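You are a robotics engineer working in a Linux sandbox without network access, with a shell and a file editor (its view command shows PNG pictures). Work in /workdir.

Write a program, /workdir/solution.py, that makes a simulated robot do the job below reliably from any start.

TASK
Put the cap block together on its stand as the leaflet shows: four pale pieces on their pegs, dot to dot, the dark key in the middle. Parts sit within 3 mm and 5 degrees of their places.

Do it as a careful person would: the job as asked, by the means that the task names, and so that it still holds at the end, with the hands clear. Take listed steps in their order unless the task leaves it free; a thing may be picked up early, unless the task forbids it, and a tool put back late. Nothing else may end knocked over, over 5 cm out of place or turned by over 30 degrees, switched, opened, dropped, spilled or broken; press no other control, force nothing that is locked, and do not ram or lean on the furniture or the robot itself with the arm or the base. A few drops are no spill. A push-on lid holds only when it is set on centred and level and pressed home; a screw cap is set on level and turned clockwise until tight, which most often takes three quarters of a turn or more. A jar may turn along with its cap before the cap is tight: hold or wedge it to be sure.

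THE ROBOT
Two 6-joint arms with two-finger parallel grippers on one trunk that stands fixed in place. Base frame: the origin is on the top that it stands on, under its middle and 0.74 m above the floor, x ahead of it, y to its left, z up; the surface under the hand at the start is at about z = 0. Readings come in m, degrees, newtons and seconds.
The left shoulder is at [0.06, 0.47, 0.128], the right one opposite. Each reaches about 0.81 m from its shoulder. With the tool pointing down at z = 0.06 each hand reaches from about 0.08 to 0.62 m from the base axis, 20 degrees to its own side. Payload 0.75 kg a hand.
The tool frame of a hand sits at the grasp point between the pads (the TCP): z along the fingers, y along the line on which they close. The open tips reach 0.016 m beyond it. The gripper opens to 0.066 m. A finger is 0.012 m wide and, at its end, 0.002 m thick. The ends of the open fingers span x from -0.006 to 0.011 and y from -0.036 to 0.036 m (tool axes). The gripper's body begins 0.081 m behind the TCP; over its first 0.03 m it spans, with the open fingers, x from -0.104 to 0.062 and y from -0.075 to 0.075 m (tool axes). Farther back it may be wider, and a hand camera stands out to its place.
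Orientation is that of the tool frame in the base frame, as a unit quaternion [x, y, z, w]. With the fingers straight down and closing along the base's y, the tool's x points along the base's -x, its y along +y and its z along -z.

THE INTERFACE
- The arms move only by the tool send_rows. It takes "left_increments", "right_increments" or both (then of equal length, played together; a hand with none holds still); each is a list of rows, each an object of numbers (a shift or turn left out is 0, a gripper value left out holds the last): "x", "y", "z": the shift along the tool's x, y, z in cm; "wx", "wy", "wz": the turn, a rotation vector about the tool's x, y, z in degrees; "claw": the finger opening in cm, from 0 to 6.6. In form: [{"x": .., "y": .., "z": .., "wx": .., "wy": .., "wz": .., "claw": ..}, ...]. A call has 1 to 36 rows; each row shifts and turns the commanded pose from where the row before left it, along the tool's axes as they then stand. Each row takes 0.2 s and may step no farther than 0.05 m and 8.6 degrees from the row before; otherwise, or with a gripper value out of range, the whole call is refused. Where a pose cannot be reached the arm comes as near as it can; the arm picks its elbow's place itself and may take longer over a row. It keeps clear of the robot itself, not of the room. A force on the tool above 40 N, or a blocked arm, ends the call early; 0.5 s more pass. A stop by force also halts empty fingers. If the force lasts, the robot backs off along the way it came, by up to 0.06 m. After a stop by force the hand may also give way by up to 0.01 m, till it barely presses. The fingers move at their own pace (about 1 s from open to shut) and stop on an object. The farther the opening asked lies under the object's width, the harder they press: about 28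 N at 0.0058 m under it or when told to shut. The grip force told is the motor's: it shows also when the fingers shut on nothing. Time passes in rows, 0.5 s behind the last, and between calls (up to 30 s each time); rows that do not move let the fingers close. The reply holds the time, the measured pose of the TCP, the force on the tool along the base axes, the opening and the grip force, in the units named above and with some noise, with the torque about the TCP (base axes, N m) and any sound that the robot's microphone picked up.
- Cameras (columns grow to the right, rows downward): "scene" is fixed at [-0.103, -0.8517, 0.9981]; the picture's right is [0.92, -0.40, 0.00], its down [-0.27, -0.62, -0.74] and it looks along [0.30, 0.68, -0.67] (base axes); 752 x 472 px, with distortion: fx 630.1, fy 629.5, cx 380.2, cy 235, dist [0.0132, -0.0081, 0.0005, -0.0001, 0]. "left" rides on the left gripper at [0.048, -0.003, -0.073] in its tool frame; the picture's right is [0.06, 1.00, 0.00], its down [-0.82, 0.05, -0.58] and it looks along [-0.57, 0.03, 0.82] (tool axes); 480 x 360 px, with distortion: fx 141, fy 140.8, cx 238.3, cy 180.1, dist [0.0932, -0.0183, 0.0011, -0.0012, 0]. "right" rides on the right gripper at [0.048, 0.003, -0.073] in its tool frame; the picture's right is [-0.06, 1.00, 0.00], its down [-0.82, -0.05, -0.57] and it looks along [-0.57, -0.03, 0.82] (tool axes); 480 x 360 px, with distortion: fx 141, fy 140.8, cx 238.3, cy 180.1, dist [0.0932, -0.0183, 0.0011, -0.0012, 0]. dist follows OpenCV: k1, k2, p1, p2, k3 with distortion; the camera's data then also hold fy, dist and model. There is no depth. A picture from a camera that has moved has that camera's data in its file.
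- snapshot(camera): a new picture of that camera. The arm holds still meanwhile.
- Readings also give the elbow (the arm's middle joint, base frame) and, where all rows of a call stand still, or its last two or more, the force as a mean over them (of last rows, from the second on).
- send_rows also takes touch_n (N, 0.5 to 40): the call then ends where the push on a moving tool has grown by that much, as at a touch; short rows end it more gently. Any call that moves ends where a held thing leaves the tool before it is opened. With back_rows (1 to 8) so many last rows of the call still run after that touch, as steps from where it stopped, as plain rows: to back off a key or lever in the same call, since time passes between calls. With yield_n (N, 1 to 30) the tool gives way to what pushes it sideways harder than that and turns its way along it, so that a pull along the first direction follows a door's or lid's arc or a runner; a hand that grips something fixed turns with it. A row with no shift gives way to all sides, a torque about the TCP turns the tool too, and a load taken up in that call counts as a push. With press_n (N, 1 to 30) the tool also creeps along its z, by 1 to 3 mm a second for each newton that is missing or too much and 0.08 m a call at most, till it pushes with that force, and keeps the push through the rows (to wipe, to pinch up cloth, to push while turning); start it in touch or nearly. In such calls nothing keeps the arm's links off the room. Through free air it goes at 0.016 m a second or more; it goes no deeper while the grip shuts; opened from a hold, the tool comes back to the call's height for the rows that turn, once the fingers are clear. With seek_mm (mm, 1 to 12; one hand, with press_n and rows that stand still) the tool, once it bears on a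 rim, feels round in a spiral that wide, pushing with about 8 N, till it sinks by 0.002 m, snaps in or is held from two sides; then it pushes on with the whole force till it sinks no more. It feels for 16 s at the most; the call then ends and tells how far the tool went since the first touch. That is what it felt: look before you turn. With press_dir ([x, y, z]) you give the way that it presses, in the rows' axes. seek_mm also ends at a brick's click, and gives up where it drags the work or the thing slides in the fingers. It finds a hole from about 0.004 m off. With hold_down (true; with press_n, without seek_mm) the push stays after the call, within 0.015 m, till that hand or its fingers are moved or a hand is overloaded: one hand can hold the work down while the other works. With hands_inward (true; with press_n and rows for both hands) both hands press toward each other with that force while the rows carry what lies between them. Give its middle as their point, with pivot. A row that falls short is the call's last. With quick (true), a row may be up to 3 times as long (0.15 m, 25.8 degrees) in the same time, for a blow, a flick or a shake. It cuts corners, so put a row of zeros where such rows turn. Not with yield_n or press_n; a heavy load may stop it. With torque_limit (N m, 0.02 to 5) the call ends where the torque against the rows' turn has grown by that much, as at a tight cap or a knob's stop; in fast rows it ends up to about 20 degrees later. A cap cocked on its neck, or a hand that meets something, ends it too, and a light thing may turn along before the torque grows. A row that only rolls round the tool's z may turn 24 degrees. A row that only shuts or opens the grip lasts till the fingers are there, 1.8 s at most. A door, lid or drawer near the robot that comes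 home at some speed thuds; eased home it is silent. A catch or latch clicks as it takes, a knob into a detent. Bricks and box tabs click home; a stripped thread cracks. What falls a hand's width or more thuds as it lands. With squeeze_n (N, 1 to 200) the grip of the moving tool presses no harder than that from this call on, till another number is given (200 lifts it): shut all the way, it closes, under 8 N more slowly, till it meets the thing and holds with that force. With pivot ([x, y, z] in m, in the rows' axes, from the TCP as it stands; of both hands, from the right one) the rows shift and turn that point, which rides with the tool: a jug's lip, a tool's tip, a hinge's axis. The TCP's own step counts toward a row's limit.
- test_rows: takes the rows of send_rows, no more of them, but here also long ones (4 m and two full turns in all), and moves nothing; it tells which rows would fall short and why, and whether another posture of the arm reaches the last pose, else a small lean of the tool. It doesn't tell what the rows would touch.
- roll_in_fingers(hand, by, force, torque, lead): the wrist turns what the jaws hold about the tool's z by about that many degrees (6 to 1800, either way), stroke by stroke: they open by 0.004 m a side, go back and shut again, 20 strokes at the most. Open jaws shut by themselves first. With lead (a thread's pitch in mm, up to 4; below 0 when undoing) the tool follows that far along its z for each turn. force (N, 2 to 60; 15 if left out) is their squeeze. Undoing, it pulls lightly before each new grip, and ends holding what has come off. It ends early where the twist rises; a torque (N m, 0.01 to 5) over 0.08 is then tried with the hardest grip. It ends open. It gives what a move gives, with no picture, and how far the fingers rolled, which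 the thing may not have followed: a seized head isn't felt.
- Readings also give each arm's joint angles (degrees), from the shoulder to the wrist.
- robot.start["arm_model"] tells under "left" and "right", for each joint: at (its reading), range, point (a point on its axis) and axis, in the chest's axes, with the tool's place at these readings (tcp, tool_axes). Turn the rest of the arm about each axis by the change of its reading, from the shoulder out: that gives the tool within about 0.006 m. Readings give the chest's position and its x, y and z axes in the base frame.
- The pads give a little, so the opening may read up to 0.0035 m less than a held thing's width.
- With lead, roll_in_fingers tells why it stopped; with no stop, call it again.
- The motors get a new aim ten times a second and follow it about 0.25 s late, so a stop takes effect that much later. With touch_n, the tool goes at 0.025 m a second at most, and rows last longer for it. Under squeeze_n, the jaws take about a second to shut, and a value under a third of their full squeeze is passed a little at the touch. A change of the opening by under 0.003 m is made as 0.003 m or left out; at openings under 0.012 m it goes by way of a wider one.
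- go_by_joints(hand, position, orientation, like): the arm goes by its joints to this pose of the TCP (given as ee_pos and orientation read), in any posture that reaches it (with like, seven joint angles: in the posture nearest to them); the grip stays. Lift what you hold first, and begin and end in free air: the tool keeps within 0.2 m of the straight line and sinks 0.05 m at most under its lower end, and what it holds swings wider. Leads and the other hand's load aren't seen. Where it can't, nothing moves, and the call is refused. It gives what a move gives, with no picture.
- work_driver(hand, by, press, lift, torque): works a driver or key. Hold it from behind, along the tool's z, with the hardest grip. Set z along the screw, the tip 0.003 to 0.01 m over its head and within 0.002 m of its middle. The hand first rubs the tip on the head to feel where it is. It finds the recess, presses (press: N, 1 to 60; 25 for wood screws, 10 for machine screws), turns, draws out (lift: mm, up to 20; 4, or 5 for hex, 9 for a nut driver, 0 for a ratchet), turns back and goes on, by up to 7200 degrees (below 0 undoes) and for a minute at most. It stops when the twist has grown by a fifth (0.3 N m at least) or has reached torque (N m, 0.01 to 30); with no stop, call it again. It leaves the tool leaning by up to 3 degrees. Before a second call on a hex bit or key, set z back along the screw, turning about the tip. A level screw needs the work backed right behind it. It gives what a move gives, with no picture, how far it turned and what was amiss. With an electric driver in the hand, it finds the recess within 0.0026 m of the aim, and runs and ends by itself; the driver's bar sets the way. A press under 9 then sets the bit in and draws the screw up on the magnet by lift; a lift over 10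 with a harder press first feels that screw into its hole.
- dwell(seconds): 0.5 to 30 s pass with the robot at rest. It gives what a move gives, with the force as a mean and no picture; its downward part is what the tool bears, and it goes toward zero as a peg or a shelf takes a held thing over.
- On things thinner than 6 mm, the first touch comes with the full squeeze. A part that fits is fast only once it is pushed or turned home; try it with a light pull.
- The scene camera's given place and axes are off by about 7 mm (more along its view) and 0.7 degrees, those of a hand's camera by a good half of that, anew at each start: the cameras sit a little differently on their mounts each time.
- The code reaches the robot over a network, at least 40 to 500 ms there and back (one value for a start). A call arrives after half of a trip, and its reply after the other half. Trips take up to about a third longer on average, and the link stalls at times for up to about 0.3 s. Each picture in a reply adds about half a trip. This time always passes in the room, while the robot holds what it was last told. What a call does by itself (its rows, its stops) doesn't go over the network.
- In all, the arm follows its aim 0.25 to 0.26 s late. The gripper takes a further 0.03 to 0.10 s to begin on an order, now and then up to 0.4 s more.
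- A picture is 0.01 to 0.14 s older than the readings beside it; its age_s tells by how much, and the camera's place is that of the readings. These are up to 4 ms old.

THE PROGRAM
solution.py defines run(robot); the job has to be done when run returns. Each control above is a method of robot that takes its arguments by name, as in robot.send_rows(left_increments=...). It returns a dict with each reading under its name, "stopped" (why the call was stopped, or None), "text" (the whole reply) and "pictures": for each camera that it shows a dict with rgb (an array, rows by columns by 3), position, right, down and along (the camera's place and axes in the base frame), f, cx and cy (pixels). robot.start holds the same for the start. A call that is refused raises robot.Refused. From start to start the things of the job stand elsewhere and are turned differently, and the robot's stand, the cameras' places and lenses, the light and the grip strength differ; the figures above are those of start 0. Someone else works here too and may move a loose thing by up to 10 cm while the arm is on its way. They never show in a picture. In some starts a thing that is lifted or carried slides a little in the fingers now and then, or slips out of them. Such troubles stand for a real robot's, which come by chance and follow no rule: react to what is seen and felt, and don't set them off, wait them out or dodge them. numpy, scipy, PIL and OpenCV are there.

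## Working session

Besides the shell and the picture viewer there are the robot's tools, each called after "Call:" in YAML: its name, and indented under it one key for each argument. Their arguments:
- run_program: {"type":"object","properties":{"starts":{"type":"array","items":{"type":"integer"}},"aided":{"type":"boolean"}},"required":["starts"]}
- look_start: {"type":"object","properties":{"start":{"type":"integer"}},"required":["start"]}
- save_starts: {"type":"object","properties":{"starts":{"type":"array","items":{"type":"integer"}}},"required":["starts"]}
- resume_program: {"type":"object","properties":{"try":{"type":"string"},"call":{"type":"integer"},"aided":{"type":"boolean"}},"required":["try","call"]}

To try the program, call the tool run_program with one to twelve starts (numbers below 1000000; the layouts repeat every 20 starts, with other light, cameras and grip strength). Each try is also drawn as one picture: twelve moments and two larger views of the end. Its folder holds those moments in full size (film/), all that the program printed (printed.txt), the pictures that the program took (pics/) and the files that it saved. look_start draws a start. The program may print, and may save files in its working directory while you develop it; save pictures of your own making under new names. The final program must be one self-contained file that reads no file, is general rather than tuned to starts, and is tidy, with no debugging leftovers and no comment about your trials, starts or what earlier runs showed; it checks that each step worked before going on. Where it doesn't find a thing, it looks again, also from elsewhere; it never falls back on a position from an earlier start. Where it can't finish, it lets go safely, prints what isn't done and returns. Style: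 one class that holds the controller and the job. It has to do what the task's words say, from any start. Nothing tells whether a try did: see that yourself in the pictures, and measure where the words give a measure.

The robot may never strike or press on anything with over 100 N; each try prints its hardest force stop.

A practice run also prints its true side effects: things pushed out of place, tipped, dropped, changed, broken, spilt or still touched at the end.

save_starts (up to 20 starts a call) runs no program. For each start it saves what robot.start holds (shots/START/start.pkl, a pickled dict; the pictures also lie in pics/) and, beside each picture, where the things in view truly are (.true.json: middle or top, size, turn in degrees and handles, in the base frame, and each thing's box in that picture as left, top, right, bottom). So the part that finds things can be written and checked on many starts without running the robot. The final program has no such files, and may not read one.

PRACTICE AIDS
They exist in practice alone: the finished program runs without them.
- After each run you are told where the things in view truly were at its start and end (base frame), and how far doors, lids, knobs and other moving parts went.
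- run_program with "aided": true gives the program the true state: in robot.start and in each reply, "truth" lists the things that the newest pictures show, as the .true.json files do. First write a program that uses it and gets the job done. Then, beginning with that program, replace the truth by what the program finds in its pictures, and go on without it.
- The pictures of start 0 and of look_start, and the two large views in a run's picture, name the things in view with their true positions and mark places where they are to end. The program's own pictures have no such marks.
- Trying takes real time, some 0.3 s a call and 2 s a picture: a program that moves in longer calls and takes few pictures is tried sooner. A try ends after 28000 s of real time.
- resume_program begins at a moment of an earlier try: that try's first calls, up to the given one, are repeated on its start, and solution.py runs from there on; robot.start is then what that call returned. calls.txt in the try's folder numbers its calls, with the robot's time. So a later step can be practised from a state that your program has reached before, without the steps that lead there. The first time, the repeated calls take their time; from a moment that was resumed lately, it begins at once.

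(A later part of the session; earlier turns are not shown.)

```bash
cd /workdir; cat src/c_motion.py
```

```text
    # ---- Moving -----------------------------------------------------------------------------

    def solve(self, hand, tool):
        """The joint readings at which the tool truly has this pose."""
        return arm_joints(hand, invert(self.value[hand + " base"]) @ tool) - self.value[hand]

    def tool_at(self, hand, joints):
        return self.value[hand + " base"] @ arm_frames(hand, joints + self.value[hand])[0]

    def take_reply(self, hand, reply):
        self.reply = reply
        joints = arm_joints(hand, self.read_tool(hand))
        self.loosen(hand, np.eye(6) * (0.06 * DEG) ** 2 * np.abs(joints - self.joints[hand]).max())
        self.joints[hand] = joints

    def command_joints(self, hand, joints):
        """Sends the arm to these joint readings outright, which also makes its commanded pose known."""
        self.heading[hand] = np.clip((joints - self.joints[hand]) / DEG, -1, 1)
        self.command[hand] = tool = arm_frames(hand, joints + self.sag[hand])[0]
        self.take_reply(hand, self.robot.go_by_joints(
            hand=hand, position=tool[:3, 3].tolist(), orientation=Rotation.from_matrix(tool[:3, :3]).as_quat().tolist(),
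            like=np.insert(joints / DEG, 2, 0).tolist()))

    def send(self, hand, rows, **options):
        """Plays rows; tells whether they ran to their end."""
        for first in range(0, len(rows), 36):
            self.take_reply(hand, self.robot.send_rows(**{hand + "_increments": rows[first:first + 36]}, **options))
            if self.reply["stopped"]:
                self.command_joints(hand, self.joints[hand])
                return False
        return True

    def path(self, hand, stops, stride):
        """Joint readings along these stops, about a stride apart, easing in and out."""
        stops = np.array([start + (end - start) * share for start, end in zip(stops, stops[1:])
                          for share in (0, 0.25, 0.5, 0.75)] + [stops[-1]])
        tools = [arm_frames(hand, joints)[0] for joints in stops]
        steps = np.maximum([sweep(*pair) for pair in zip(tools, tools[1:])], 0.2 * np.abs(np.diff(stops, axis=0)).max(1))
        along = np.r_[0, np.cumsum(steps + 1e-9)]
        eased = along[-1] * (1 - np.cos(np.linspace(0, np.pi, int(along[-1] / stride) + 2)[1:])) / 2
        return np.array([np.interp(eased, along, angles) for angles in stops.T]).T

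    def drive(self, hand, stops, stride=0.02, touching=False, **options):
        """Moves through these joint readings, making up for each joint's sag and friction."""
        rows, last = [], self.joints[hand]
        for joints in self.path(hand, [last] + stops, stride):
            self.heading[hand] = np.clip(self.heading[hand] + (joints - last) / (0.06 * DEG), -1, 1)
            command = arm_frames(hand, joints + self.sag[hand] + self.heading[hand] * FRICTION)[0]
            rows += rows_between(self.command[hand], command)
            self.command[hand], last = command, joints
        if not self.send(hand, rows + [{}] * 2, **options):
            return False
        if not touching:
            lag = arm_joints(hand, self.command[hand]) - self.joints[hand] - self.heading[hand] * FRICTION
            self.sag[hand] = np.clip(0.3 * self.sag[hand] + 0.7 * lag, SAG - DEG, SAG + DEG)
        return True

    def slide_to(self, hand, tool, touching=False):
        """A short, slow, straight move of the tool."""
        here = self.where(hand)
        count = int(gap(here, tool)[0] / 0.04) + 1
        stops = [self.solve(hand, shift(*(here - tool)[:3, 3] * i / count) @ tool) for i in reversed(range(count))]
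        return self.drive(hand, stops, 0.008, touching)

    def settle(self, hand, tool, tolerance):
        """Corrects the tool's pose until it is within tolerance; height and angles matter less."""
        for _ in range(4):
            here = self.where(hand)
            miss = (here - tool)[:3, 3] * (1, 1, 0.4)
            if max(np.linalg.norm(miss), 0.07 * gap(here, tool)[1]) < tolerance:
                return True
            if not self.slide_to(hand, tool):
                break
        return False

    def set_fingers(self, hand, opening):
        self.send(hand, [{"claw": 100 * opening}, {}, {}])

    # ---- Planning ---------------------------------------------------------------------------

    def obstacles(self, ignoring=None, built=()):
        """Solids in the way, each with the pose that takes points into its frame; some pieces as if built in."""
        result = [(pose(), planes) for planes in self.fixtures]
        if self.leaflet is not None:
            result.append((invert(self.leaflet), solid(LEAFLET, [(-0.265, 0, 0.134)])))
        for name in set(self.known()) - self.doubted - {ignoring}:
            if name in built:
                result.append((invert(self.where("stand")), self.shapes[name].planes - (0, 0, 0, 0.004)))
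            elif self.parent[name] not in SIDE:
                shape = self.shapes[name]
                result.append((invert(self.where(name)), shape.bulk if name == "stand" else shape.planes))
        return result

    def clearance(self, points, obstacles):
        return min(distance(planes, apply(inward, points)).min() for inward, planes in obstacles)

    def headroom(self, points, obstacles):
        """The clearance from the table as well."""
        return min(self.clearance(points, obstacles), points[:, 2].min())

    def room(self, name, place):
        return self.headroom(apply(place, self.shapes[name].skin), self.obstacles(name))

    def stretch_to(self, hand, tool, elbow):
        """Joint readings for a tool position, and how far the tool leans outward to keep the elbow this bent."""
        outward = unit((tool[:3, 3] - self.pivot(hand + " base")) * (1, 1, 0))
        for lean in np.arange(0, 31, 2) * DEG:
            joints = self.solve(hand, about(tool[:3, 3], lean * np.cross(outward, UP)) @ tool)
            if joints[2] > elbow:
                return (joints if reachable(joints) else None), lean
        return None, 0.0

    def route(self, hand, end):
        """Stops on a clear way to these joint readings, or None. A load is kept low, an empty hand high."""
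        start, load, obstacles = self.joints[hand], self.held(hand), self.obstacles()
        points = np.r_[finger_points(self.opening(hand)), self.body]
        if load:
            points = np.r_[points, apply(self.value[load], self.shapes[load].skin)]
        sure = len(self.known()) == len(THINGS) and not self.doubted
        level = 0.025 if sure and load else HEIGHT + 0.025 if sure else HEIGHT + STAND_TOP + 0.025
        direct = [self.tool_at(hand, joints) for joints in np.linspace(start, end, 11)]
        count = int(sum(map(sweep, direct, direct[1:])) / LATTICE) + 1
        direct = [self.tool_at(hand, joints) for joints in np.linspace(start, end, count + 1)]
        first, last = (0, 0, 0), (count, 0, 0)
        rooms = {node: self.headroom(apply(direct[node[0]], points), obstacles) for node in (first, last)}

        @lru_cache(None)
        def visit(node):
            """The joint readings at a node (along, outward, up), and the cost of a step through it."""
            tool = direct[node[0]]
            outward = unit((tool[:3, 3] - self.pivot(hand + " base")) * (1, 1, 0))
            elbow = min(45 * DEG, np.interp(node[0], (0, count), (start[2], end[2])) - DEG)
            joints, lean = self.stretch_to(hand, shift(*LATTICE * (node[1] * outward + node[2] * UP)) @ tool, elbow)
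            if joints is None:
                return None, np.inf
            placed = apply(self.tool_at(hand, joints), points)
            room, above = self.headroom(placed, obstacles), placed[:, 2].min() - level
            needed = min(0.018, *(free - 0.003 + 0.003 * np.linalg.norm(np.subtract(node, at))
                                  for at, free in rooms.items()))
            cost = 1 + (max(0.032 - room, 0) / 0.008) ** 2 + max(-200 * above, 15 * above * bool(load))
            return joints, cost + (lean / (12 * DEG)) ** 2 if room > needed else np.inf

        queue, came_from = [(0.0, 0.0, first, None)], {}
        while queue and last not in came_from and len(came_from) < 6000 and rooms[last] > -0.002:
            _, cost, node, previous = heapq.heappop(queue)
            if node in came_from:
                continue
            came_from[node] = previous
            for step in product((0, 1), (-1, 0, 1), (-1, 0, 1)):
                onward = tuple(a + b for a, b in zip(node, step))
                if onward[0] <= count and onward not in came_from and visit(onward)[1] < np.inf:
                    total = cost + visit(onward)[1] * np.linalg.norm(step)
                    heapq.heappush(queue, (total + 2.5 * np.linalg.norm(np.subtract(onward, last)), total, onward, node))
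        if last not in came_from:
            return None
        stops, node = [end], came_from[last]
        while node != first:
            stops, node = [visit(node)[0]] + stops, came_from[node]
        return stops

    def travel(self, hand, tool):
        """Takes the tool through free air to this pose, with the other arm out of the way."""
        if self.working not in (None, hand):
            self.park(self.working)
        self.working, end = hand, self.solve(hand, tool)
        stops = reachable(end) and self.route(hand, end)
        return bool(stops) and self.drive(hand, stops, 0.011 if self.held(hand) else 0.02)

    def parking(self, hand):
        return pose(DOWN, (0.28, 0.47 * SIDE[hand], 0.3))

    def park(self, hand):
        if not any(self.travel(hand, self.parking(hand)) for _ in range(3)):
            raise RuntimeError(f"the {hand} arm doesn't get out of the way")
        self.working = None

    def look_at(self, hand, point, reach, lean=10, slant=0, roll=0):
        """Takes a picture of a point from about this far; returns the things that it confirms."""
        offset, points = np.asarray(point) - self.pivot(hand + " base"), np.r_[finger_points(OPEN), self.body]
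        for more in range(0, 45, 5):
            axes = (turn(z=np.arctan2(offset[1], offset[0])) @ turn(y=-(lean + more) * DEG)
                    @ turn(x=slant * DEG) @ DOWN @ turn(z=roll * DEG))
            tool = pose(axes, point) @ shift(-0.03, 0, 0.073 - reach)
            if reachable(self.solve(hand, tool)) and self.headroom(apply(tool, points), self.obstacles()) > 0.025:
                return self.observe(hand) if self.travel(hand, tool) else set()
        return set()

    def hover(self, name, place, tool):
        """The tool drawn back from a piece until its tips are above it."""
        top = apply(place, self.shapes[name].corners)[:, 2].max()
        return tool @ shift(z=min((top + 0.028 - apply(tool, (0, 0, 0.016))[2]) / tool[2, 2], -0.02))

    def release_height(self, name, grip):
        """How far above its place a piece is let go: the fingers can't follow the key into its slot."""
        return max(HEIGHT + 0.002 - apply(grip, finger_points(OPEN))[:, 2].min(), 0) if name == "key" else 0.0

    def ease(self, hand, tools):
        """How easily an arm goes through these tool poses; -inf if it can't."""
        joints = np.array([self.solve(hand, tool) for tool in tools])
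        if not reachable(joints) or np.abs(np.diff(joints, axis=0)).max() > 60 * DEG:
            return -np.inf
        stretch = max(45 - joints[:, 2].min() / DEG, 0)
        return -np.arccos(-tools[0][2, 2]) - (stretch / 20) ** 2 - 0.05 * abs(joints[0, 5])

    def rate(self, hand, name, grip, place, obstacles, least=0.001):
        """How well a hand can take or leave a piece at a place (None: in the block); -inf if it can't."""
        lift = (0, 0, 0.03)
        if place is None:
            lift = np.subtract(STAGING[name], (0, 0, self.release_height(name, grip)))
            place = self.where("stand") @ shift(z=self.release_height(name, grip))
        tool = place @ grip
        if tool[2, 2] > -0.5:
            return -np.inf
        hover = self.hover(name, place, tool)
        ease = self.ease(hand, [tool, hover, shift(*lift) @ tool])
        if ease == -np.inf:
            return ease
        points = np.r_[finger_points(OPEN), self.body]
        room = min([self.headroom(apply(tool + (hover - tool) * share, points), obstacles) for share in (0, 0.3, 0.6, 1)]
                   + [distance(self.shapes[name].planes, apply(grip, self.body)).min()])
        return ease + 150 * min(room, 0.014) if room > least else -np.inf

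    def options(self, name, place, among=None, built=(), firm=True):
        """Ratings of the hands and grips that suit a piece at a place, best first."""
        obstacles, grips = self.obstacles(name, built), self.shapes[name].grips
        among = among or [(hand, index) for hand in SIDE for index, grip in enumerate(grips) if grip.firm == firm]
        ratings = [(self.rate(hand, name, grips[index].tool, place, obstacles) - grips[index].cost
                    - self.setbacks[name, hand, index], (hand, index)) for hand, index in among]
        return {option: rating for rating, option in sorted(ratings, reverse=True) if rating > -np.inf}

    def free_spots(self, name, near):
        """Upright poses on the table with room all round, those nearest to a point first."""
        shape, obstacles = self.shapes[name], self.obstacles(name)
        grid = product(np.arange(0.1, 0.45, 0.04), np.arange(-0.32, 0.33, 0.04))
        for (x, y), yaw in product(sorted(grid, key=lambda xy: np.hypot(*(xy - near[:2]))), range(0, 360, 45)):
            spot = pose(turn(z=yaw * DEG), (x, y, 0)) @ shape.upright
            if self.clearance(apply(spot, shape.skin), obstacles) > 0.035:
                yield spot

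    def plan_carry(self, name, aside):
        """The hand, grip and goal for a piece's next move; the goal is a spot on the table if no grip does it all."""
        takes, puts = self.options(name, self.where(name)), self.options(name, None)
        choices = [(takes[option] + puts[option], option, None) for option in takes if option in puts and not aside]
        if takes and puts and not choices:
            for spot in self.free_spots(name, self.where("stand")[:3, 3]):
                leaves = self.options(name, spot, list(takes)[:16])
                retakes = leaves and self.options(name, spot, list(puts)[:8])
                if retakes:
                    onward = max(retakes[option] + puts[option] for option in retakes)
                    choices.append(max((takes[o] + leaves[o] + onward, o, spot) for o in leaves))
                if len(choices) >= 25:
                    break
        if not choices:
            return None
        _, (hand, index), spot = max(choices, key=lambda choice: choice[0])
        return SimpleNamespace(hand=hand, index=index, grip=self.shapes[name].grips[index].tool, spot=spot)

    def plan_stroke(self, name, place, strokes):
        """The best hand and stroke out of these (opening, tool poses, cost); None if none is clear and in reach."""
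        obstacles, best = self.obstacles(name), None
        for (opening, tools, cost), hand in product(strokes, SIDE):
            poses = [self.hover(name, place, tools[0])] + tools + [tools[-1] @ shift(z=-0.04)]
            rating, room = self.ease(hand, poses[:2] + poses[-2:]) - cost, 0.014
            if rating + 150 * room <= (best.rating if best else -np.inf):
                continue
            points = np.r_[finger_points(opening), self.body]
            for tool in poses:
                room = min(room, self.headroom(apply(tool, points), obstacles)) if room > 0.003 else 0
            if room > 0.003 and (best is None or rating + 150 * room > best.rating) and self.ease(hand, poses) > -np.inf:
                best = SimpleNamespace(rating=rating + 150 * room, hand=hand, opening=opening,
                                       tools=[invert(place) @ tool for tool in tools])
        return best

    def plan_righting(self, name, place):
        """A stroke that rolls a fallen piece onto its foot by its upper edge, as a book is pulled from a shelf."""
        shape, obstacles, inverted = self.shapes[name], self.obstacles(name), tilt(place) > 150 * DEG
        if tilt(place) < 60 * DEG or apply(place, shape.corners)[:, 2].min() > 0.004:
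            return None
        foot = np.array([1.0, 0, 0]) if inverted else -UP
        ahead = unit(place[:3, :3] @ foot * (1, 1, 0))
        axis = np.cross(UP, ahead)
        across = place[:3, :3].T @ axis
        top = unit(np.cross(foot, across))
        for inset in np.arange(0.006, 0.03, 0.002):
            below = shape.centre + foot * ((shape.corners @ foot).max() - inset - shape.centre @ foot)
            height = 0.1 * (1 - entry_depth(shape.planes, below + 0.1 * top, below[None], 0)[0])
            if height > 0.01:
                break
        touch = below + max(height, 0) * top
        rolled, tips = place, [apply(place, touch + 0.008 * top)]
        while (rolled[:3, :3] @ foot)[2] > -np.cos(14 * DEG):
            if self.clearance(apply(rolled, shape.skin), obstacles) < 0.002 or len(tips) > 30:
                return None
            tips.append(apply(rolled, touch - 0.003 * top) - 0.003 * UP)
            corners = apply(rolled, shape.corners)
            rolled = about(corners[(corners @ (UP - 0.04 * ahead)).argmin()], 5 * DEG * axis) @ rolled
        return self.plan_stroke(name, place, (
            (0.0, [pose(leaning(ahead, *angles), tip) @ shift(z=-0.016) for tip in tips], 0.0)
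            for angles in product((15, 25, 35), (0, 15, -15), (90, -90))))

    def pushes(self, name, ahead):
        """Ways to set the fingertips behind a piece, as (opening, tool pose, cost)."""
        shape, place = self.shapes[name], self.where(name)
        height = max(apply(place, shape.skin)[:, 2].min(), 0) + 0.01
        for (opening, roll), *leans in product(((0.024, 0), (0.024, 180), (0, 90), (0, -90)), (-20, -5, 15), (0, 20, -20)):
            tool = pose(leaning(ahead, *leans, roll), (*self.middle(name)[:2], height)) @ shift(z=-0.016)
            points = apply(tool, finger_points(opening)) - np.arange(0, 0.2, 0.004)[:, None, None] * ahead
            clear = distance(shape.planes, apply(invert(place), points)).min(1) > 0.008
            yield opening, shift(*-0.004 * clear.argmax() * ahead) @ tool, 0.02 * leans[0] + (opening == 0)

    def plan_slide(self, name):
        """A stroke that drags or pushes a piece to where it can be gripped or righted, or else into the open."""
        shape, place, obstacles = self.shapes[name], self.where(name), self.obstacles(name)
        skin, second_best = apply(place, shape.skin), (-np.inf, None)
        pinches = [(OPEN, place @ shape.grips[index].tool, shape.grips[index].cost)
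                   for _, index in islice(self.options(name, place, firm=False), 20)]
        for length, ahead in product((0.04, 0.07, 0.1, 0.14, 0.18), ring(1, 1, count=24)):
            steps, goal = np.linspace(0, length, int(length / 0.015) + 2), shift(*length * ahead) @ place
            rooms = [self.clearance(skin + ahead * step, obstacles) for step in steps]
            remote = remoteness(apply(goal, shape.centre))
            if (min(rooms) < min(rooms[0] - 0.004, 0.002) or rooms[-1] < 0.005
                    or remote > max(1, remoteness(self.middle(name)))):
                continue
            stroke = self.plan_stroke(name, place, (
                (opening, [shift(*ahead * step) @ tool for step in steps], cost)
                for opening, tool, cost in pinches or self.pushes(name, ahead)))
            if stroke and (self.plan_righting(name, goal) or self.options(name, goal)):
                return stroke
            promise = min(rooms[-1], 0.06) - 0.06 * remote - 0.1 * length
            if stroke and promise > second_best[0]:
                second_best = promise, stroke
        return second_best[1]
```

```bash
cd /workdir; sed -n 322,466p src/a_head.py; sed -n 1,115p src/b_vision.py
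```

```text
    smooth /= 3 * np.median(smooth[neutral] / total[neutral, None], axis=0)
    red, green, blue = cv2.split(smooth)
    warmth, hue = (red - blue) / (red + blue), (green - blue) / np.maximum(red - blue, 1)
    masks = {"pale": (warmth > 0.07) & (hue > 0.5) & (hue < 1.05) & (red > 45),
             "dark": (warmth > 0.14) & (hue > 0.05) & (hue <= 0.5) & (red > 20),
             "grey": (np.abs(warmth) < 0.09) & (green > 100),
             "white": (np.abs(warmth) < 0.09) & (green > 150)}
    lens = np.array([[picture["f"], 0, picture["cx"]], [0, picture.get("fy", picture["f"]), picture["cy"]],
                     [0, 0, 1]], float)
    return SimpleNamespace(camera=camera, rgb=rgb, balanced=smooth, lens=lens, f=lens[0, 0],
                           distortion=np.array(picture.get("dist", np.zeros(5)), float),
                           field=1.2 * np.hypot(*lens[:2, 2]) / lens[0, 0],
                           masks={paint: mask.astype(np.float32) for paint, mask in masks.items()},
                           covered=np.zeros(total.shape, np.float32))


def to_pixels(view, rays):
    """Pixels of rays given as (x / z, y / z); rays far outside the field are drawn in to its rim."""
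    rays = rays * np.minimum(1, view.field / np.maximum(np.linalg.norm(rays, axis=-1, keepdims=True), 1e-9))
    x, y = rays[..., 0], rays[..., 1]
    k1, k2, p1, p2, k3 = view.distortion
    r2 = x * x + y * y
    gain = 1 + r2 * (k1 + r2 * (k2 + r2 * k3))
    bent = np.stack([x * gain + 2 * p1 * x * y + p2 * (r2 + 2 * x * x),
                     y * gain + 2 * p2 * x * y + p1 * (r2 + 2 * y * y)], -1)
    return bent * np.diag(view.lens)[:2] + view.lens[:2, 2]


def to_ray(view, pixel):
    ray = cv2.undistortPoints(np.array([[pixel]], float), view.lens, view.distortion)
    return np.r_[ray.ravel(), 1]


def sample(image, pixels):
    pixels = pixels.astype(np.float32).reshape(len(pixels), -1, 2)
    return cv2.remap(image, pixels, None, cv2.INTER_LINEAR, borderMode=cv2.BORDER_REPLICATE)


def outline(view, corners):
    """Evenly spaced points on the outline of a convex body, given in the camera's frame."""
    corners = corners[corners[:, 2] > 0.01]
    if len(corners) < 3:
        return None
    rays = corners[:, :2] / corners[:, 2:]
    first = cv2.convexHull(rays.astype(np.float32), returnPoints=False)[:, 0]
    second = np.roll(first, -1)
    sides = rays[second] - rays[first]
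    ends = np.r_[0, np.cumsum(np.linalg.norm(sides, axis=1))]
    along = np.linspace(0, ends[-1], int(np.clip(ends[-1] * view.f / 3, 12, 400)), endpoint=False)
    side = np.searchsorted(ends, along, "right") - 1
    share = ((along - ends[side]) / np.maximum(np.diff(ends)[side], 1e-12))[:, None]
    a, b = corners[first[side]], corners[second[side]]
    near, far = (1 - share) / a[:, 2:], share / b[:, 2:]
    points = (a * near + b * far) / (near + far)
    rays, tangents = points[:, :2] / points[:, 2:], unit(sides[side])
    normals = tangents[:, ::-1] * (1, -1)
    pixels = to_pixels(view, rays)
    outward = unit(to_pixels(view, rays + 1e-4 * tangents) - pixels)[:, ::-1] * (1, -1)
    scale = ((to_pixels(view, rays + 1e-4 * normals) - pixels) * outward).sum(1) / 1e-4
    inside = ((pixels > 4) & (pixels < np.array(view.covered.shape[::-1]) - 5)).all(1)
    return SimpleNamespace(points=points, rays=rays, normals=normals, pixels=pixels, outward=outward,
                           scale=scale, inside=inside)


def find_edges(view, mask, pixels, outward, reach, glossy):
    """How far outward of each pixel an edge lies, and whether there is one within reach.

    It is the edge of the mask; but where a sheen may hide the paint, any sharp edge right there will do.
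    """
    steps = np.arange(-reach - 3, reach + 3.01, 0.5)
    sums = np.cumsum(sample(mask, pixels[:, None] + outward[:, None] * steps[:, None]), axis=1)
    sums = np.pad(sums, ((0, 0), (1, 0)))
    at = np.arange(6, len(steps) - 6)
    drop = (sums[:, at] - sums[:, at - 6] - sums[:, at + 7] + sums[:, at + 1]) / 6
    best = (drop - 0.25 * np.abs(steps[at]) / reach).argmax(1)
    found = drop[np.arange(len(best)), best] > 0.5
    offsets = steps[at][best] * found
    if reach <= 4:
        steps = np.arange(-3.5, 3.51, 0.25)
        for _ in range(2):
            colours = sample(view.rgb, pixels[:, None] + outward[:, None] * (offsets[:, None] + steps)[..., None])
            contrast = colours[:, 2:7].mean(1) - colours[:, -7:-2].mean(1)
            slope = ((colours[:, 3:-5] - colours[:, 5:-3]) * contrast[:, None]).sum(2)
            slope = np.maximum(slope - 0.3 * slope.max(1, keepdims=True), 0)
            offsets = offsets + slope @ steps[4:-4] / (slope.sum(1) + 1e-9)
        contrast = np.linalg.norm(contrast, axis=1)
        found = np.where(found, contrast > 20, glossy & (contrast > 45) & (np.abs(offsets) < 1.5))
    return offsets, found


def entry_depth(planes, eye, points, margin):
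    """Where the rays from the eye enter a solid, in units of each point's distance; inf if they miss."""
    height = planes[:, :3] @ eye + planes[:, 3] - margin
    rate = (points - eye) @ planes[:, :3].T
    depth = -height / np.where(rate == 0, 1e-12, rate)
    enter, leave = np.where(rate < 0, depth, -np.inf).max(1), np.where(rate >= 0, depth, np.inf).min(1)
    return np.where((enter < leave) & (leave > 0), enter, np.inf)


def find_leaflet(sightings):
    """The leaflet's pose from (view, camera pose) pairs: a white border, pale drawings, and the table round its foot."""
    def on_face(points):
        return np.array([LEAFLET[2] * (up, 0, up) + (0, y, 0) for y, up in points])

    def score(spots):
        total = 0
        for (view, camera), (points, paint, weight) in product(sightings, terms):
            placed = np.exp(1j * spots[:, 2:]) * (points @ (1, 1j, 0)) + spots[:, :2] @ [[1], [1j]]
            local = apply(invert(camera), np.stack(np.broadcast_arrays(placed.real, placed.imag, points[:, 2]), -1))
            pixels = to_pixels(view, local[..., :2] / np.maximum(local[..., 2:], 0.01))
            evidence = np.pad(((view.masks[paint] - 0.4) * (1 - view.covered))[1:-1, 1:-1], 1)
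            total += weight * sample(evidence, pixels).mean(1)
        return total

    across, ends = np.linspace(-0.2, 0.2, 9), (-0.2, 0.2)
    terms = ((on_face([*product(across, [0.03]), *product(ends, (0.1, 0.2, 0.3, 0.5))]), "white", 1),
             (on_face(product(across[1:-1], (0.15, 0.25, 0.6))), "pale", 0.5),
             (np.array([*product([-0.012], across, [0]), *product((0, 0.02, 0.04), (-0.225, 0.225), [0])]), "white", -1))
    spots = np.array(list(product(np.arange(0.35, 0.7, 0.008), np.arange(-0.3, 0.3, 0.015), np.arange(-21, 22, 3) * DEG)))
    x, y, yaw = spots[score(spots).argmax()]
    return pose(turn(z=yaw), (x, y, 0))


def colour_name(rgb):
    red, green, blue = rgb
    if red > 1.6 * green:
        return "red"
    if blue > 1.15 * red and blue > 1.1 * green:
        return "blue"
    if green > 1.08 * red:
        return "green"
    return "black" if red < 90 else None


def slide(image, polygon):
    """Best match of a filled polygon near its place in a padded mask: score and shift in pixels."""
    corner = np.floor(polygon.min(0)).astype(int) - 4
    size = np.ceil(polygon.max(0)).astype(int) + 5 - corner
    inner = cv2.fillPoly(np.zeros(size[::-1], np.float32), [np.int32(np.round(polygon - corner))], 1)
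    rim = cv2.dilate(inner, np.ones((7, 7))) - inner
    play = size // 3
    area = cv2.warpAffine(image, np.c_[np.eye(2), play - corner], tuple(int(v) for v in size + 2 * play),
                          flags=cv2.INTER_NEAREST, borderValue=0.5)
    _, score, _, at = cv2.minMaxLoc(cv2.matchTemplate(area, inner / inner.sum() - rim / rim.sum(), cv2.TM_CCORR))
    return score, np.array(at) - play


class CapBlockJob:
    """The estimator, the arms' controller and the job."""

    def __init__(self, robot):
        self.robot = robot
        self.shapes = make_shapes()
        self.random = np.random.default_rng(0)
        self.reply, self.joints = robot.start, {}
        self.command, self.heading, self.sag = {}, {}, dict.fromkeys(SIDE, SAG)
        self.value = {"scene camera": camera_pose(robot.start["pictures"]["scene"])}
        self.parent = {name: None for name in STATES}
        self.covariance = np.zeros((6 * len(STATES),) * 2)
        self.loosen("scene camera", spread(0.7, 8))
        self.mount, self.doubted, self.working = {}, set(), None
        self.key_evidence, self.leaflet, self.offered = 0.0, None, set()
        self.setbacks = Counter()
        self.body, self.fixtures = body_points(), robot_solids()
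        for hand in SIDE:
            tool = self.read_tool(hand)
            self.joints[hand] = arm_joints(hand, tool)
            self.mount[hand] = invert(tool) @ camera_pose(robot.start["pictures"][hand])
            self.value.update({hand: np.zeros(6), hand + " base": pose(), hand + " camera": self.mount[hand]})
            self.parent[hand + " camera"] = hand
            self.loosen(hand, np.diag((np.array([1, 0.6, 0.8, 4, 3, 3]) * DEG) ** 2))
            self.loosen(hand + " base", spread(0.4, np.array([6, 6, 2])))
            self.loosen(hand + " camera", spread(0.4, 4))

    # ---- What is believed -------------------------------------------------------------------

    def read_tool(self, hand):
        return pose(Rotation.from_quat(self.reply[hand + "_orientation"]).as_matrix(), self.reply[hand + "_ee_pos"])

    def opening(self, hand):
        return self.reply[hand + "_grip_width"]

    def pivot(self, name):
        """The point of a frame about which its uncertainty turns."""
        if name.endswith("base"):
            return np.array([0.06, 0.47 * SIDE[name.split()[0]], 0.0])
        return self.shapes[name].centre if name in THINGS else np.zeros(3)

    def frame(self, name):
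        """A frame's pose in the base frame, and its twist for a unit of each filter state."""
        if name is None:
            return pose(), np.zeros((6, len(self.covariance)))
        if name in SIDE:
            above, twists = self.frame(name + " base")
            tool, twists[:, SLOT[name]] = arm_frames(name, self.joints[name] + self.value[name])
            return above @ tool, twists
        above, twists = self.frame(self.parent[name])
        place, axes = above @ self.value[name], above[:3, :3]
        lever = np.cross(apply(place, self.pivot(name)), axes.T).T
        twists[:, SLOT[name]] = np.block([[axes, np.zeros((3, 3))], [lever, axes]])
        return place, twists

    def where(self, name):
        return self.frame(name)[0]

    def known(self):
        return [name for name in THINGS if name in self.value]

    def held(self, hand):
        return next((name for name in PIECES if self.parent[name] == hand), None)

    def loosen(self, name, variance):
        self.covariance = self.covariance.copy()
        self.covariance[SLOT[name], SLOT[name]] += variance

    def assume(self, name, parent, place, variance):
        """Forgets what was known of a thing and starts anew from this pose."""
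        self.parent[name], self.value[name] = parent, place
        keep = np.ones(len(self.covariance))
        keep[SLOT[name]] = 0
        self.covariance = self.covariance * np.outer(keep, keep)
        self.loosen(name, variance)

    def attach(self, name, parent):
        """Lets a thing ride with another frame from now on."""
        place, twists = self.frame(name)
        above, carried = self.frame(parent)
        self.parent[name], self.value[name] = parent, invert(above) @ place
        change = np.eye(len(self.covariance))
        change[SLOT[name]] = np.linalg.solve(self.frame(name)[1][:, SLOT[name]], twists - carried)
        self.covariance = change @ self.covariance @ change.T

    def belief(self):
        return dict(self.value), dict(self.parent), self.covariance

    def restore(self, belief):
        self.value, self.parent, self.covariance = dict(belief[0]), dict(belief[1]), belief[2]

    def correct(self, values, state):
        """Sets the believed values to these, corrected by a filter state."""
        for name, value in values.items():
            step = state[SLOT[name]]
            if name in SIDE:
                self.value[name] = value + step
            else:
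                self.value[name] = shift(*step[3:]) @ about(apply(value, self.pivot(name)), step[:3]) @ value

    # ---- Seeing -----------------------------------------------------------------------------

    def take_view(self, camera):
        picture = self.robot.snapshot(camera=camera)["pictures"][camera]
        view = make_view(camera, picture)
        if camera in SIDE:
            self.joints[camera] = view.joints = arm_joints(camera, camera_pose(picture) @ invert(self.mount[camera]))
            self.loosen(camera, np.eye(6) * (0.03 * DEG) ** 2)
            tips = apply(invert(self.value[camera + " camera"]),
                         [(0.008, s * self.opening(camera) / 2, 0.016) for s in (-1, 1)])
            for tip, out in zip(to_pixels(view, tips[:, :2] / tips[:, 2:]), (-1, 1)):
                finger = tip + np.array([(0, 0), (300, 0), (300, 250), (75, 250)]) * (out, 1)
                cv2.fillPoly(view.covered, [np.int32(finger)], 1)
```

```bash
cd /workdir; cat dev/dbg.py; cat dev/k.sh dev/ev.sh; cat dev/resume.py; cat dev/x1.py
```

```text
# ================= development logging =================
import pickle, time, traceback
np.set_printoptions(precision=2, suppress=True, linewidth=220)
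_LOG = []
_out, _file = print, open('dbg.txt', 'w')
def print(*a):
    _out(*a, file=_file, flush=True)
    if str(a[0]).startswith(('Not ', 'The cap', 'Traceback', '!')): _out(*a)
_KEEP = ('joints', 'command', 'sag', 'heading', 'mount', 'doubted', 'working', 'key_evidence', 'leaflet', 'setbacks', 'offered', 'value', 'parent', 'covariance')
import copy
def _wrap(method, post=None, pre=None):
    orig = getattr(CapBlockJob, method)
    def f(self, *a, **k):
        if pre: pre(self, *a, **k)
        r = orig(self, *a, **k)
        if post: post(self, r, *a, **k)
        return r
    setattr(CapBlockJob, method, f)
def _rel(self, n):
    R = invert(self.where('stand')) @ self.where(n)
    return f"{n} blk {self.in_block(n)*1000} {turn_vector(R)/DEG}"
def _drive(self, r, hand, stops, stride=0.02, touching=False, **k):
    T = self.tool_at(hand, stops[-1]); H = self.where(hand); n = self.held(hand)
    _LOG.append(dict(kind='drive', hand=hand, goal=stops[-1], q=self.joints[hand], cmd=arm_joints(hand, self.command[hand]), heading=self.heading[hand].copy(), touching=touching, load=n, stride=stride))
    print(f"  #{self._n} t{self.reply['time_s']:.0f} drive {hand[0]} {'T' if touching else ' '} at {H[:3,3]*1000} miss {(H-T)[:3,3]*1000} {turn_vector(H@invert(T))/DEG} F{np.array(self.reply[hand+'_wrist_force']).round()}", '' if r else 'STOPPED', _rel(self, n) if n and self.misfit(n) < 0.13 else '')
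def _reply(self, r, hand, reply):
    self._n += 1
    if reply['stopped']: print('  STOP', reply['stopped'][:110])
    for l in reply['text'].split('\n'):
        if not l.startswith(('left', 'right', 'chest', 'time_s', 'stopped', 'stops so far')): print('  TEXT', l[:200])
    for k in reply:
        if 'sound' in k or 'heard' in k: print('  SOUND', reply[k])
def _view_pre(self, camera):
    self._n += 1; self._pre = dict(kind='view', n=self._n, camera=camera, belief=self.belief(), doubted=set(self.doubted), joints=dict(self.joints), mount=self.mount, reply={k: v for k, v in self.reply.items() if k != 'pictures'}); self._m = None
def _fitw(self, r, view, names, tries):
    if self._m is None: self._m = r
def _obs(self, r, camera):
    self._pre['after'] = self.belief(); self._pre['doubted_after'] = set(self.doubted); self._pre['leaflet'] = self.leaflet; self._pre['state'] = {k: copy.copy(getattr(self, k)) for k in _KEEP if hasattr(self, k)}; _LOG.append(self._pre)
    n = self.held(camera) if camera in SIDE else None
    print(f" #{self._n} see {camera}", {k[:2]: f'{m.hits}/{m.tested}' for k, m in self._m.items() if m.tested}, sorted(k[:2] for k in r), ('DOUBT', self.doubted) if self.doubted else '',
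          (f"grip {invert(self.value[n])[:3,3]*1000} {turn_vector(invert(self.value[n])[:3,:3]@self._grip[:3,:3].T)/DEG} w{self.opening(camera)} " + (_rel(self, n) if self.misfit(n) < 0.13 else '')) if n else '')
def _plan(self, r, name, aside):
    if r: self._grip = r.grip
    print('PLAN', name, 'ASIDE' if aside else '', self.middle(name)*1000, r and (r.hand, 'toolz', r.grip[:3, 2], 'toolx', r.grip[:3, 0], 'at', r.grip[:3, 3]*1000, r.spot is not None and (r.spot[:3, 3], turn_vector(r.spot)/DEG)))
def _search(self, r, view, name):
    if r: print('  found', name, self.middle(name)*1000, turn_vector(self.where(name))/DEG, 'up', self.where(name)[2,:3], self.parent[name], 'free' if self.covariance[SLOT[name],SLOT[name]][0,0] > 1e-6 else '')
def _refit(self, r, view, name):
    m = self.match(view, name, 3)
    print('  refit', name, r, m.hits, m.tested)
_wrap('drive', _drive); _wrap('take_reply', _reply); _wrap('take_view', pre=_view_pre); _wrap('fit_widely', _fitw); _wrap('observe', _obs)
_wrap('plan_carry', _plan); _wrap('search', _search); _wrap('refit', _refit)
_wrap('set_fingers', lambda s, r, h, o: print(f"  #{s._n} fingers", h, o, s.opening(h), s.reply[h+'_grasp_force']))
_wrap('let_go', lambda s, r, h, n, p: print('LETGO', _rel(s, n), 'misfit', round(s.misfit(n)*1000, 2)))
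_wrap('pick', lambda s, r, h, n, g: print('PICK', n, r))
_wrap('insert', lambda s, r, h, n: print('INSERT', n, r))
_wrap('feel_in', lambda s, r, h, n: print(f'  #{s._n} FEEL t', s.reply['time_s'], _rel(s, n)))
_wrap('weigh_key', lambda s, r, v: print('  keyev', round(s.key_evidence, 1), round(turn_vector(s.where('key'))[2]/DEG)))
_wrap('press_key', lambda s, r: print('PRESSKEY', r))
_wrap('inspect', lambda s, r: print('INSPECT', r))
_wrap('plan_slide', lambda s, r, n: print('PLANPUSH', n, r and (r.hand, r.opening, (s.where(n)@r.tools[0])[:3,2], (s.where(n)@r.tools[0])[:3,3]*1000, (s.where(n)@r.tools[-1])[:3,3]*1000)))
_wrap('nudge', pre=lambda s, n: print('NUDGE', n, s.middle(n)*1000, s.where(n)[2,:3]))
_wrap('find', pre=lambda s, n: print('FIND', n))
_wrap('route', lambda s, r, h, e: print('  NO ROUTE' if r is None else f'  route {len(r)} top {max(s.tool_at(h, j)[2, 3] for j in r):.3f}', f'cpu {time.process_time()-s._t:.1f}'), pre=lambda s, *a: setattr(s, '_t', time.process_time()))
def _misfit(self, name):
    c = self.shapes[name].skin
    return np.linalg.norm(apply(invert(self.where("stand")) @ self.where(name), c) - c, axis=1).max()
CapBlockJob.misfit = _misfit
CapBlockJob._n = 0
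def run(robot):
    t = time.process_time()
    if '_STATE' in globals():
        job = CapBlockJob(SimpleNamespace(start=_START)); job.robot = robot; job.reply = robot.start; job.__dict__.update(_STATE); job._grip = np.eye(4); job.survey = lambda: None
    else:
        job = CapBlockJob(robot)
    try:
        _test(job) if '_test' in globals() else job.run()
    except Exception:
        print(traceback.format_exc())
    for n in PIECES:
        if n in job.value and 'stand' in job.value: print('END', _rel(job, n))
    if 'stand' in job.value: print('END stand', job.where('stand')[:3, 3]*1000, turn_vector(job.where('stand'))/DEG, 'cpu', round(time.process_time()-t), 'calls', job._n)
    _out('cpu', round(time.process_time()-t))
    pickle.dump(_LOG, open('log.pkl', 'wb'))
#!/bin/bash
grep -E "^PLAN|NUDGE|FOUND|PICK|INSERT|LETGO|STOP |DROP|NO ROUTE|Not " /workdir/runs/$1/dbg.txt | sed -E "s/array//g; s/'tool[xz]', //g; s/  +/ /g" | cut -c1-190
#!/bin/bash
# events of a batch
for d in /workdir/runs/$1*; do echo "== $(basename $d): $(grep -E "PICK .* False|INSERT .* False|^FEEL| FEEL|left the tool|passed its limit|blocked|FIND|DROP|NO ROUTE|NUDGE|PRESSKEY False|INSPECT False|Not done|ASIDE|\]\)\)\)$|Traceback" $d/dbg.txt | sed -E 's/.*(left the tool|passed its limit|blocked).*/\U\1/; s/.*FEEL.* ([a-z]+ side|brow|nape|key) blk.*/feel-\1/; s/^PLAN (.*side|brow|nape|key) +ASIDE.*/aside-\1/; s/^PLAN (.*side|brow|nape|key) .*/via-\1/; s/^NUDGE ([a-z ]*).*/NUDGE \1/; s/^! DROP ([a-z ]*).*/DROP \1/; s/ cpu.*//; s/ side//' | uniq -c | awk '{c=$1; $1=""; printf "%s%s;", $0, (c>1?"*"c:"")}')"; done
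# usage: resume.py RUN N [testfile]  -> writes solution.py that goes on from view N of that run
from off import *
import base64,subprocess
subprocess.run('/workdir/build.sh')
e=load_run(sys.argv[1])[int(sys.argv[2])]
st=e.get('state') or dict(value=e['after'][0],parent=e['after'][1],covariance=e['after'][2],joints=e['joints'],mount=e['mount'],doubted=e['doubted_after'],leaflet=e.get('leaflet'),working=e['camera'],sag={h:SAG for h in SIDE},heading={h:np.zeros(6) for h in SIDE},command={h:arm_frames(h,e['joints'][h]+SAG)[0] for h in SIDE})
s=pickle.load(open('/workdir/shots/0/start.pkl','rb'))
s={k:v for k,v in s.items() if k!='text'}
s['pictures']={c:{k:v for k,v in p.items() if k!='rgb'} for c,p in s['pictures'].items()}
with open('/workdir/solution.py','a') as f:
    f.write("import base64\n_STATE,_START=pickle.loads(base64.b64decode(%r))\n"%base64.b64encode(pickle.dumps((st,s))))
    if len(sys.argv)>3: f.write(open(sys.argv[3]).read())
def _snap(job, hand, ims):
    ims.append(cv2.resize(job.robot.snapshot(camera=hand)['pictures'][hand]['rgb'][40:300,80:400],None,fx=1.2,fy=1.2))
def _test(job):
    name = 'black side'; plan = job.plan_righting(name, job.where(name)); hand = plan.hand
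    job.come_down(hand, name, plan.tools[0], (1.0,))
    tools = [job.where(name) @ tool for tool in plan.tools]; job.set_fingers(hand, 0); job.settle(hand, tools[0], 0.002); ims = []
    print('! toolz', tools[0][:3,2], job.where(name)[2,:3], apply(job.where(name), job.shapes[name].corners)[:,2].max())
    for k in range(0, len(tools), 2):
        if k: job.drive(hand, [job.solve(hand, t) for t in tools[k-1:k+1]], 0.003, touching=True)
        print('!', k, apply(job.where(hand), (0,0,.016))*1000, (job.where(hand)-tools[k])[:3,3]*1000, job.reply[hand+'_wrist_force']); _snap(job, hand, ims)
    while len(ims) % 4: ims.append(ims[0]*0)
    cv2.imwrite('m.png', np.vstack([np.hstack(ims[i:i+4]) for i in range(0, len(ims), 4)])[..., ::-1])
```

```bash
cd /workdir; for r in runs/018_*; do echo == $r; grep '^!\|! ' $r/dbg.txt | head -40; done; ls runs/018_start111
```

```text
== runs/018_start111
! TOPPLED nape [-1  0  0] [ 120. -248.   43.] [-0.  0.  1.]
! TOPPLED black side [ 0 -1  0] [333. 308.  43.] [-0. -0.  1.]
! TOPPLED key [1 0 0] [ 98. -58.  22.] [-0.99 -0.01  0.11]
!     grip True [ 341. -160.   44.] [-0.  0.  1.]
! TOPPLED key [0 1 0] [ 378. -197.   24.] [ 0. -1.  0.]
!     right True [ 375. -190.   24.] [-0. -1.  0.]
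!     slide True [ 404. -195.   24.] [-0.01 -1.   -0.  ]
!     right True [ 412. -200.   24.] [-0.01 -1.   -0.  ]
!     right True [ 416. -204.   23.] [-0.   -1.   -0.01]
!     right True [ 406. -193.   24.] [ 0. -1. -0.]
!     right True [ 402. -185.   23.] [ 0.   -1.   -0.01]
! TOPPLED brow [-1  0  0] [142. 113.  43.] [0. 0. 1.]
== runs/018_start112
! TOPPLED brow [1 0 0] [267. 244.  43.] [-0.  0.  1.]
! TOPPLED key [1 0 0] [390. -26.  21.] [-0.99  0.04  0.13]
!     right True [393. -20.  21.] [-0.99  0.    0.13]
!     right True [390. -29.  21.] [-0.99 -0.01  0.1 ]
!     right True [387. -38.  22.] [-1.   -0.    0.09]
!     right True [386. -42.  22.] [-1.    0.01  0.09]
!     right True [384. -51.  21.] [-1.   -0.    0.09]
!     right True [382. -58.  22.] [-1.   -0.    0.09]
! TOPPLED nape [-1  0  0] [ 312. -303.   43.] [-0.  0.  1.]
== runs/018_start113
! TOPPLED nape [ 0 -1  0] [ 356. -262.   25.] [0.01 1.   0.01]
!     right True [ 352. -263.   24.] [-0.01  1.   -0.  ]
!     right True [ 353. -264.   25.] [-0.01  1.    0.  ]
!     right True [ 351. -266.   25.] [-0.01  1.    0.01]
!     right True [ 351. -266.   25.] [-0.01  1.    0.  ]
!     right True [ 351. -266.   25.] [-0.    1.    0.01]
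!     right True [ 351. -266.   25.] [-0.  1.  0.]
! TOPPLED key [ 0 -1  0] [437. 230.  25.] [-0. -1. -0.]
!     slide True [419. 244.  24.] [ 0.02 -1.    0.02]
!     right True [405. 240.  24.] [ 0.02 -1.    0.02]
!     right True [396. 239.  24.] [ 0.01 -1.    0.01]
!     slide True [418. 244.  25.] [ 0.01 -1.    0.02]
!     right True [411. 241.  25.] [ 0.02 -1.    0.  ]
!     right True [411. 241.  25.] [ 0.02 -1.    0.  ]
! TOPPLED brow [0 1 0] [269. 293.  25.] [-0.01 -1.   -0.  ]
!     right True [262. 234.  44.] [-0.01 -0.01  1.  ]
!     grip True [260. 240.  43.] [ 0. -0.  1.]
! TOPPLED green side [ 0 -1  0] [219. -79.  43.] [-0. -0.  1.]
== runs/018_start114
! TOPPLED nape [0 1 0] [ 147. -133.   25.] [-0.   -1.    0.03]
!     right True [ 145. -135.   25.] [-0.01 -1.    0.  ]
!     right True [ 147. -139.   25.] [-0.01 -1.   -0.  ]
!     right True [ 148. -143.   25.] [-0. -1.  0.]
!     right True [ 149. -146.   25.] [-0.   -1.    0.01]
!     right True [ 146. -152.   25.] [-0.01 -1.    0.01]
!     right True [ 191. -175.   43.] [-0.  0.  1.]
! TOPPLED green side [0 1 0] [ 421. -148.   43.] [0. 0. 1.]
! TOPPLED brow [-1  0  0] [170. 169.  43.] [0. 0. 1.]
! TOPPLED key [ 0 -1  0] [486. 147.  44.] [ 0. -0.  1.]
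! TOPPLED key [0 1 0] [498.  95.  24.] [-0.   -1.   -0.01]
!     right True [485. 153.  44.] [0. 0. 1.]
! TOPPLED black side [ 0 -1  0] [263. 405.  43.] [-0.  0.  1.]
== runs/018_start115
! TOPPLED brow [1 0 0] [316.  79.  43.] [ 0. -0.  1.]
! TOPPLED black side [ 0 -1  0] [474. 253.  43.] [-0.  0.  1.]
! TOPPLED key [0 1 0] [405. 124.  24.] [ 0.   -1.   -0.01]
!     slide True [396. 145.  24.] [-0.01 -1.   -0.  ]
!     right True [404. 144.  24.] [-0.01 -1.   -0.01]
!     right True [459. 136.  44.] [0. 0. 1.]
! TOPPLED nape [0 1 0] [ 154. -321.   25.] [ 0. -1.  0.]
!     right True [ 154. -321.   25.] [-0. -1. -0.]
!     right True [ 154. -321.   25.] [-0. -1. -0.]
!     right True [ 154. -320.   25.] [-0. -1.  0.]
!     right True [ 154. -320.   25.] [-0. -1. -0.]
!     right True [ 154. -320.   25.] [-0. -1. -0.]
!     right True [ 155. -320.   25.] [-0. -1. -0.]
! TOPPLED key [0 1 0] [401. 137.  24.] [-0.05 -1.    0.  ]
!     right True [454. 140.  44.] [0. 0. 1.]
== runs/018_start119
! TOPPLED nape [ 0 -1  0] [ 324. -334.   25.] [-0.01  1.    0.01]
!     right True [ 326. -333.   25.] [-0.    1.    0.01]
!     right True [ 328. -332.   25.] [-0.    1.    0.01]
!     right True [ 330. -331.   25.] [-0.01  1.    0.01]
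!     right True [ 332. -329.   25.] [-0.01  1.    0.01]
!     right True [ 335. -328.   25.] [-0.01  1.    0.01]
!     right True [ 336. -327.   25.] [-0.    1.    0.01]
! TOPPLED black side [ 0 -1  0] [261. 387.  43.] [-0.  0.  1.]
! TOPPLED brow [-1  0  0] [ 59. 164.  43.] [0. 0. 1.]
! TOPPLED key [-1  0  0] [324. 158.  22.] [-0.99 -0.01  0.15]
!     grip True [220. 199.  44.] [ 0. -0.  1.]
! TOPPLED key [0 1 0] [260. 239.  24.] [ 0.   -1.   -0.01]
!     right True [254. 232.  24.] [ 0.   -1.   -0.01]
!     right True [247. 224.  24.] [-0.   -1.   -0.01]
!     right True [240. 215.  24.] [-0.   -1.   -0.01]
!     right True [240. 215.  24.] [-0.   -1.   -0.01]
!     right True [240. 215.  24.] [-0.   -1.   -0.01]
!     right True [239. 212.  23.] [-0.99 -0.01  0.12]
calls.txt
dbg.txt
film
film.png
log.pkl
pics
printed.txt
solution.py
```

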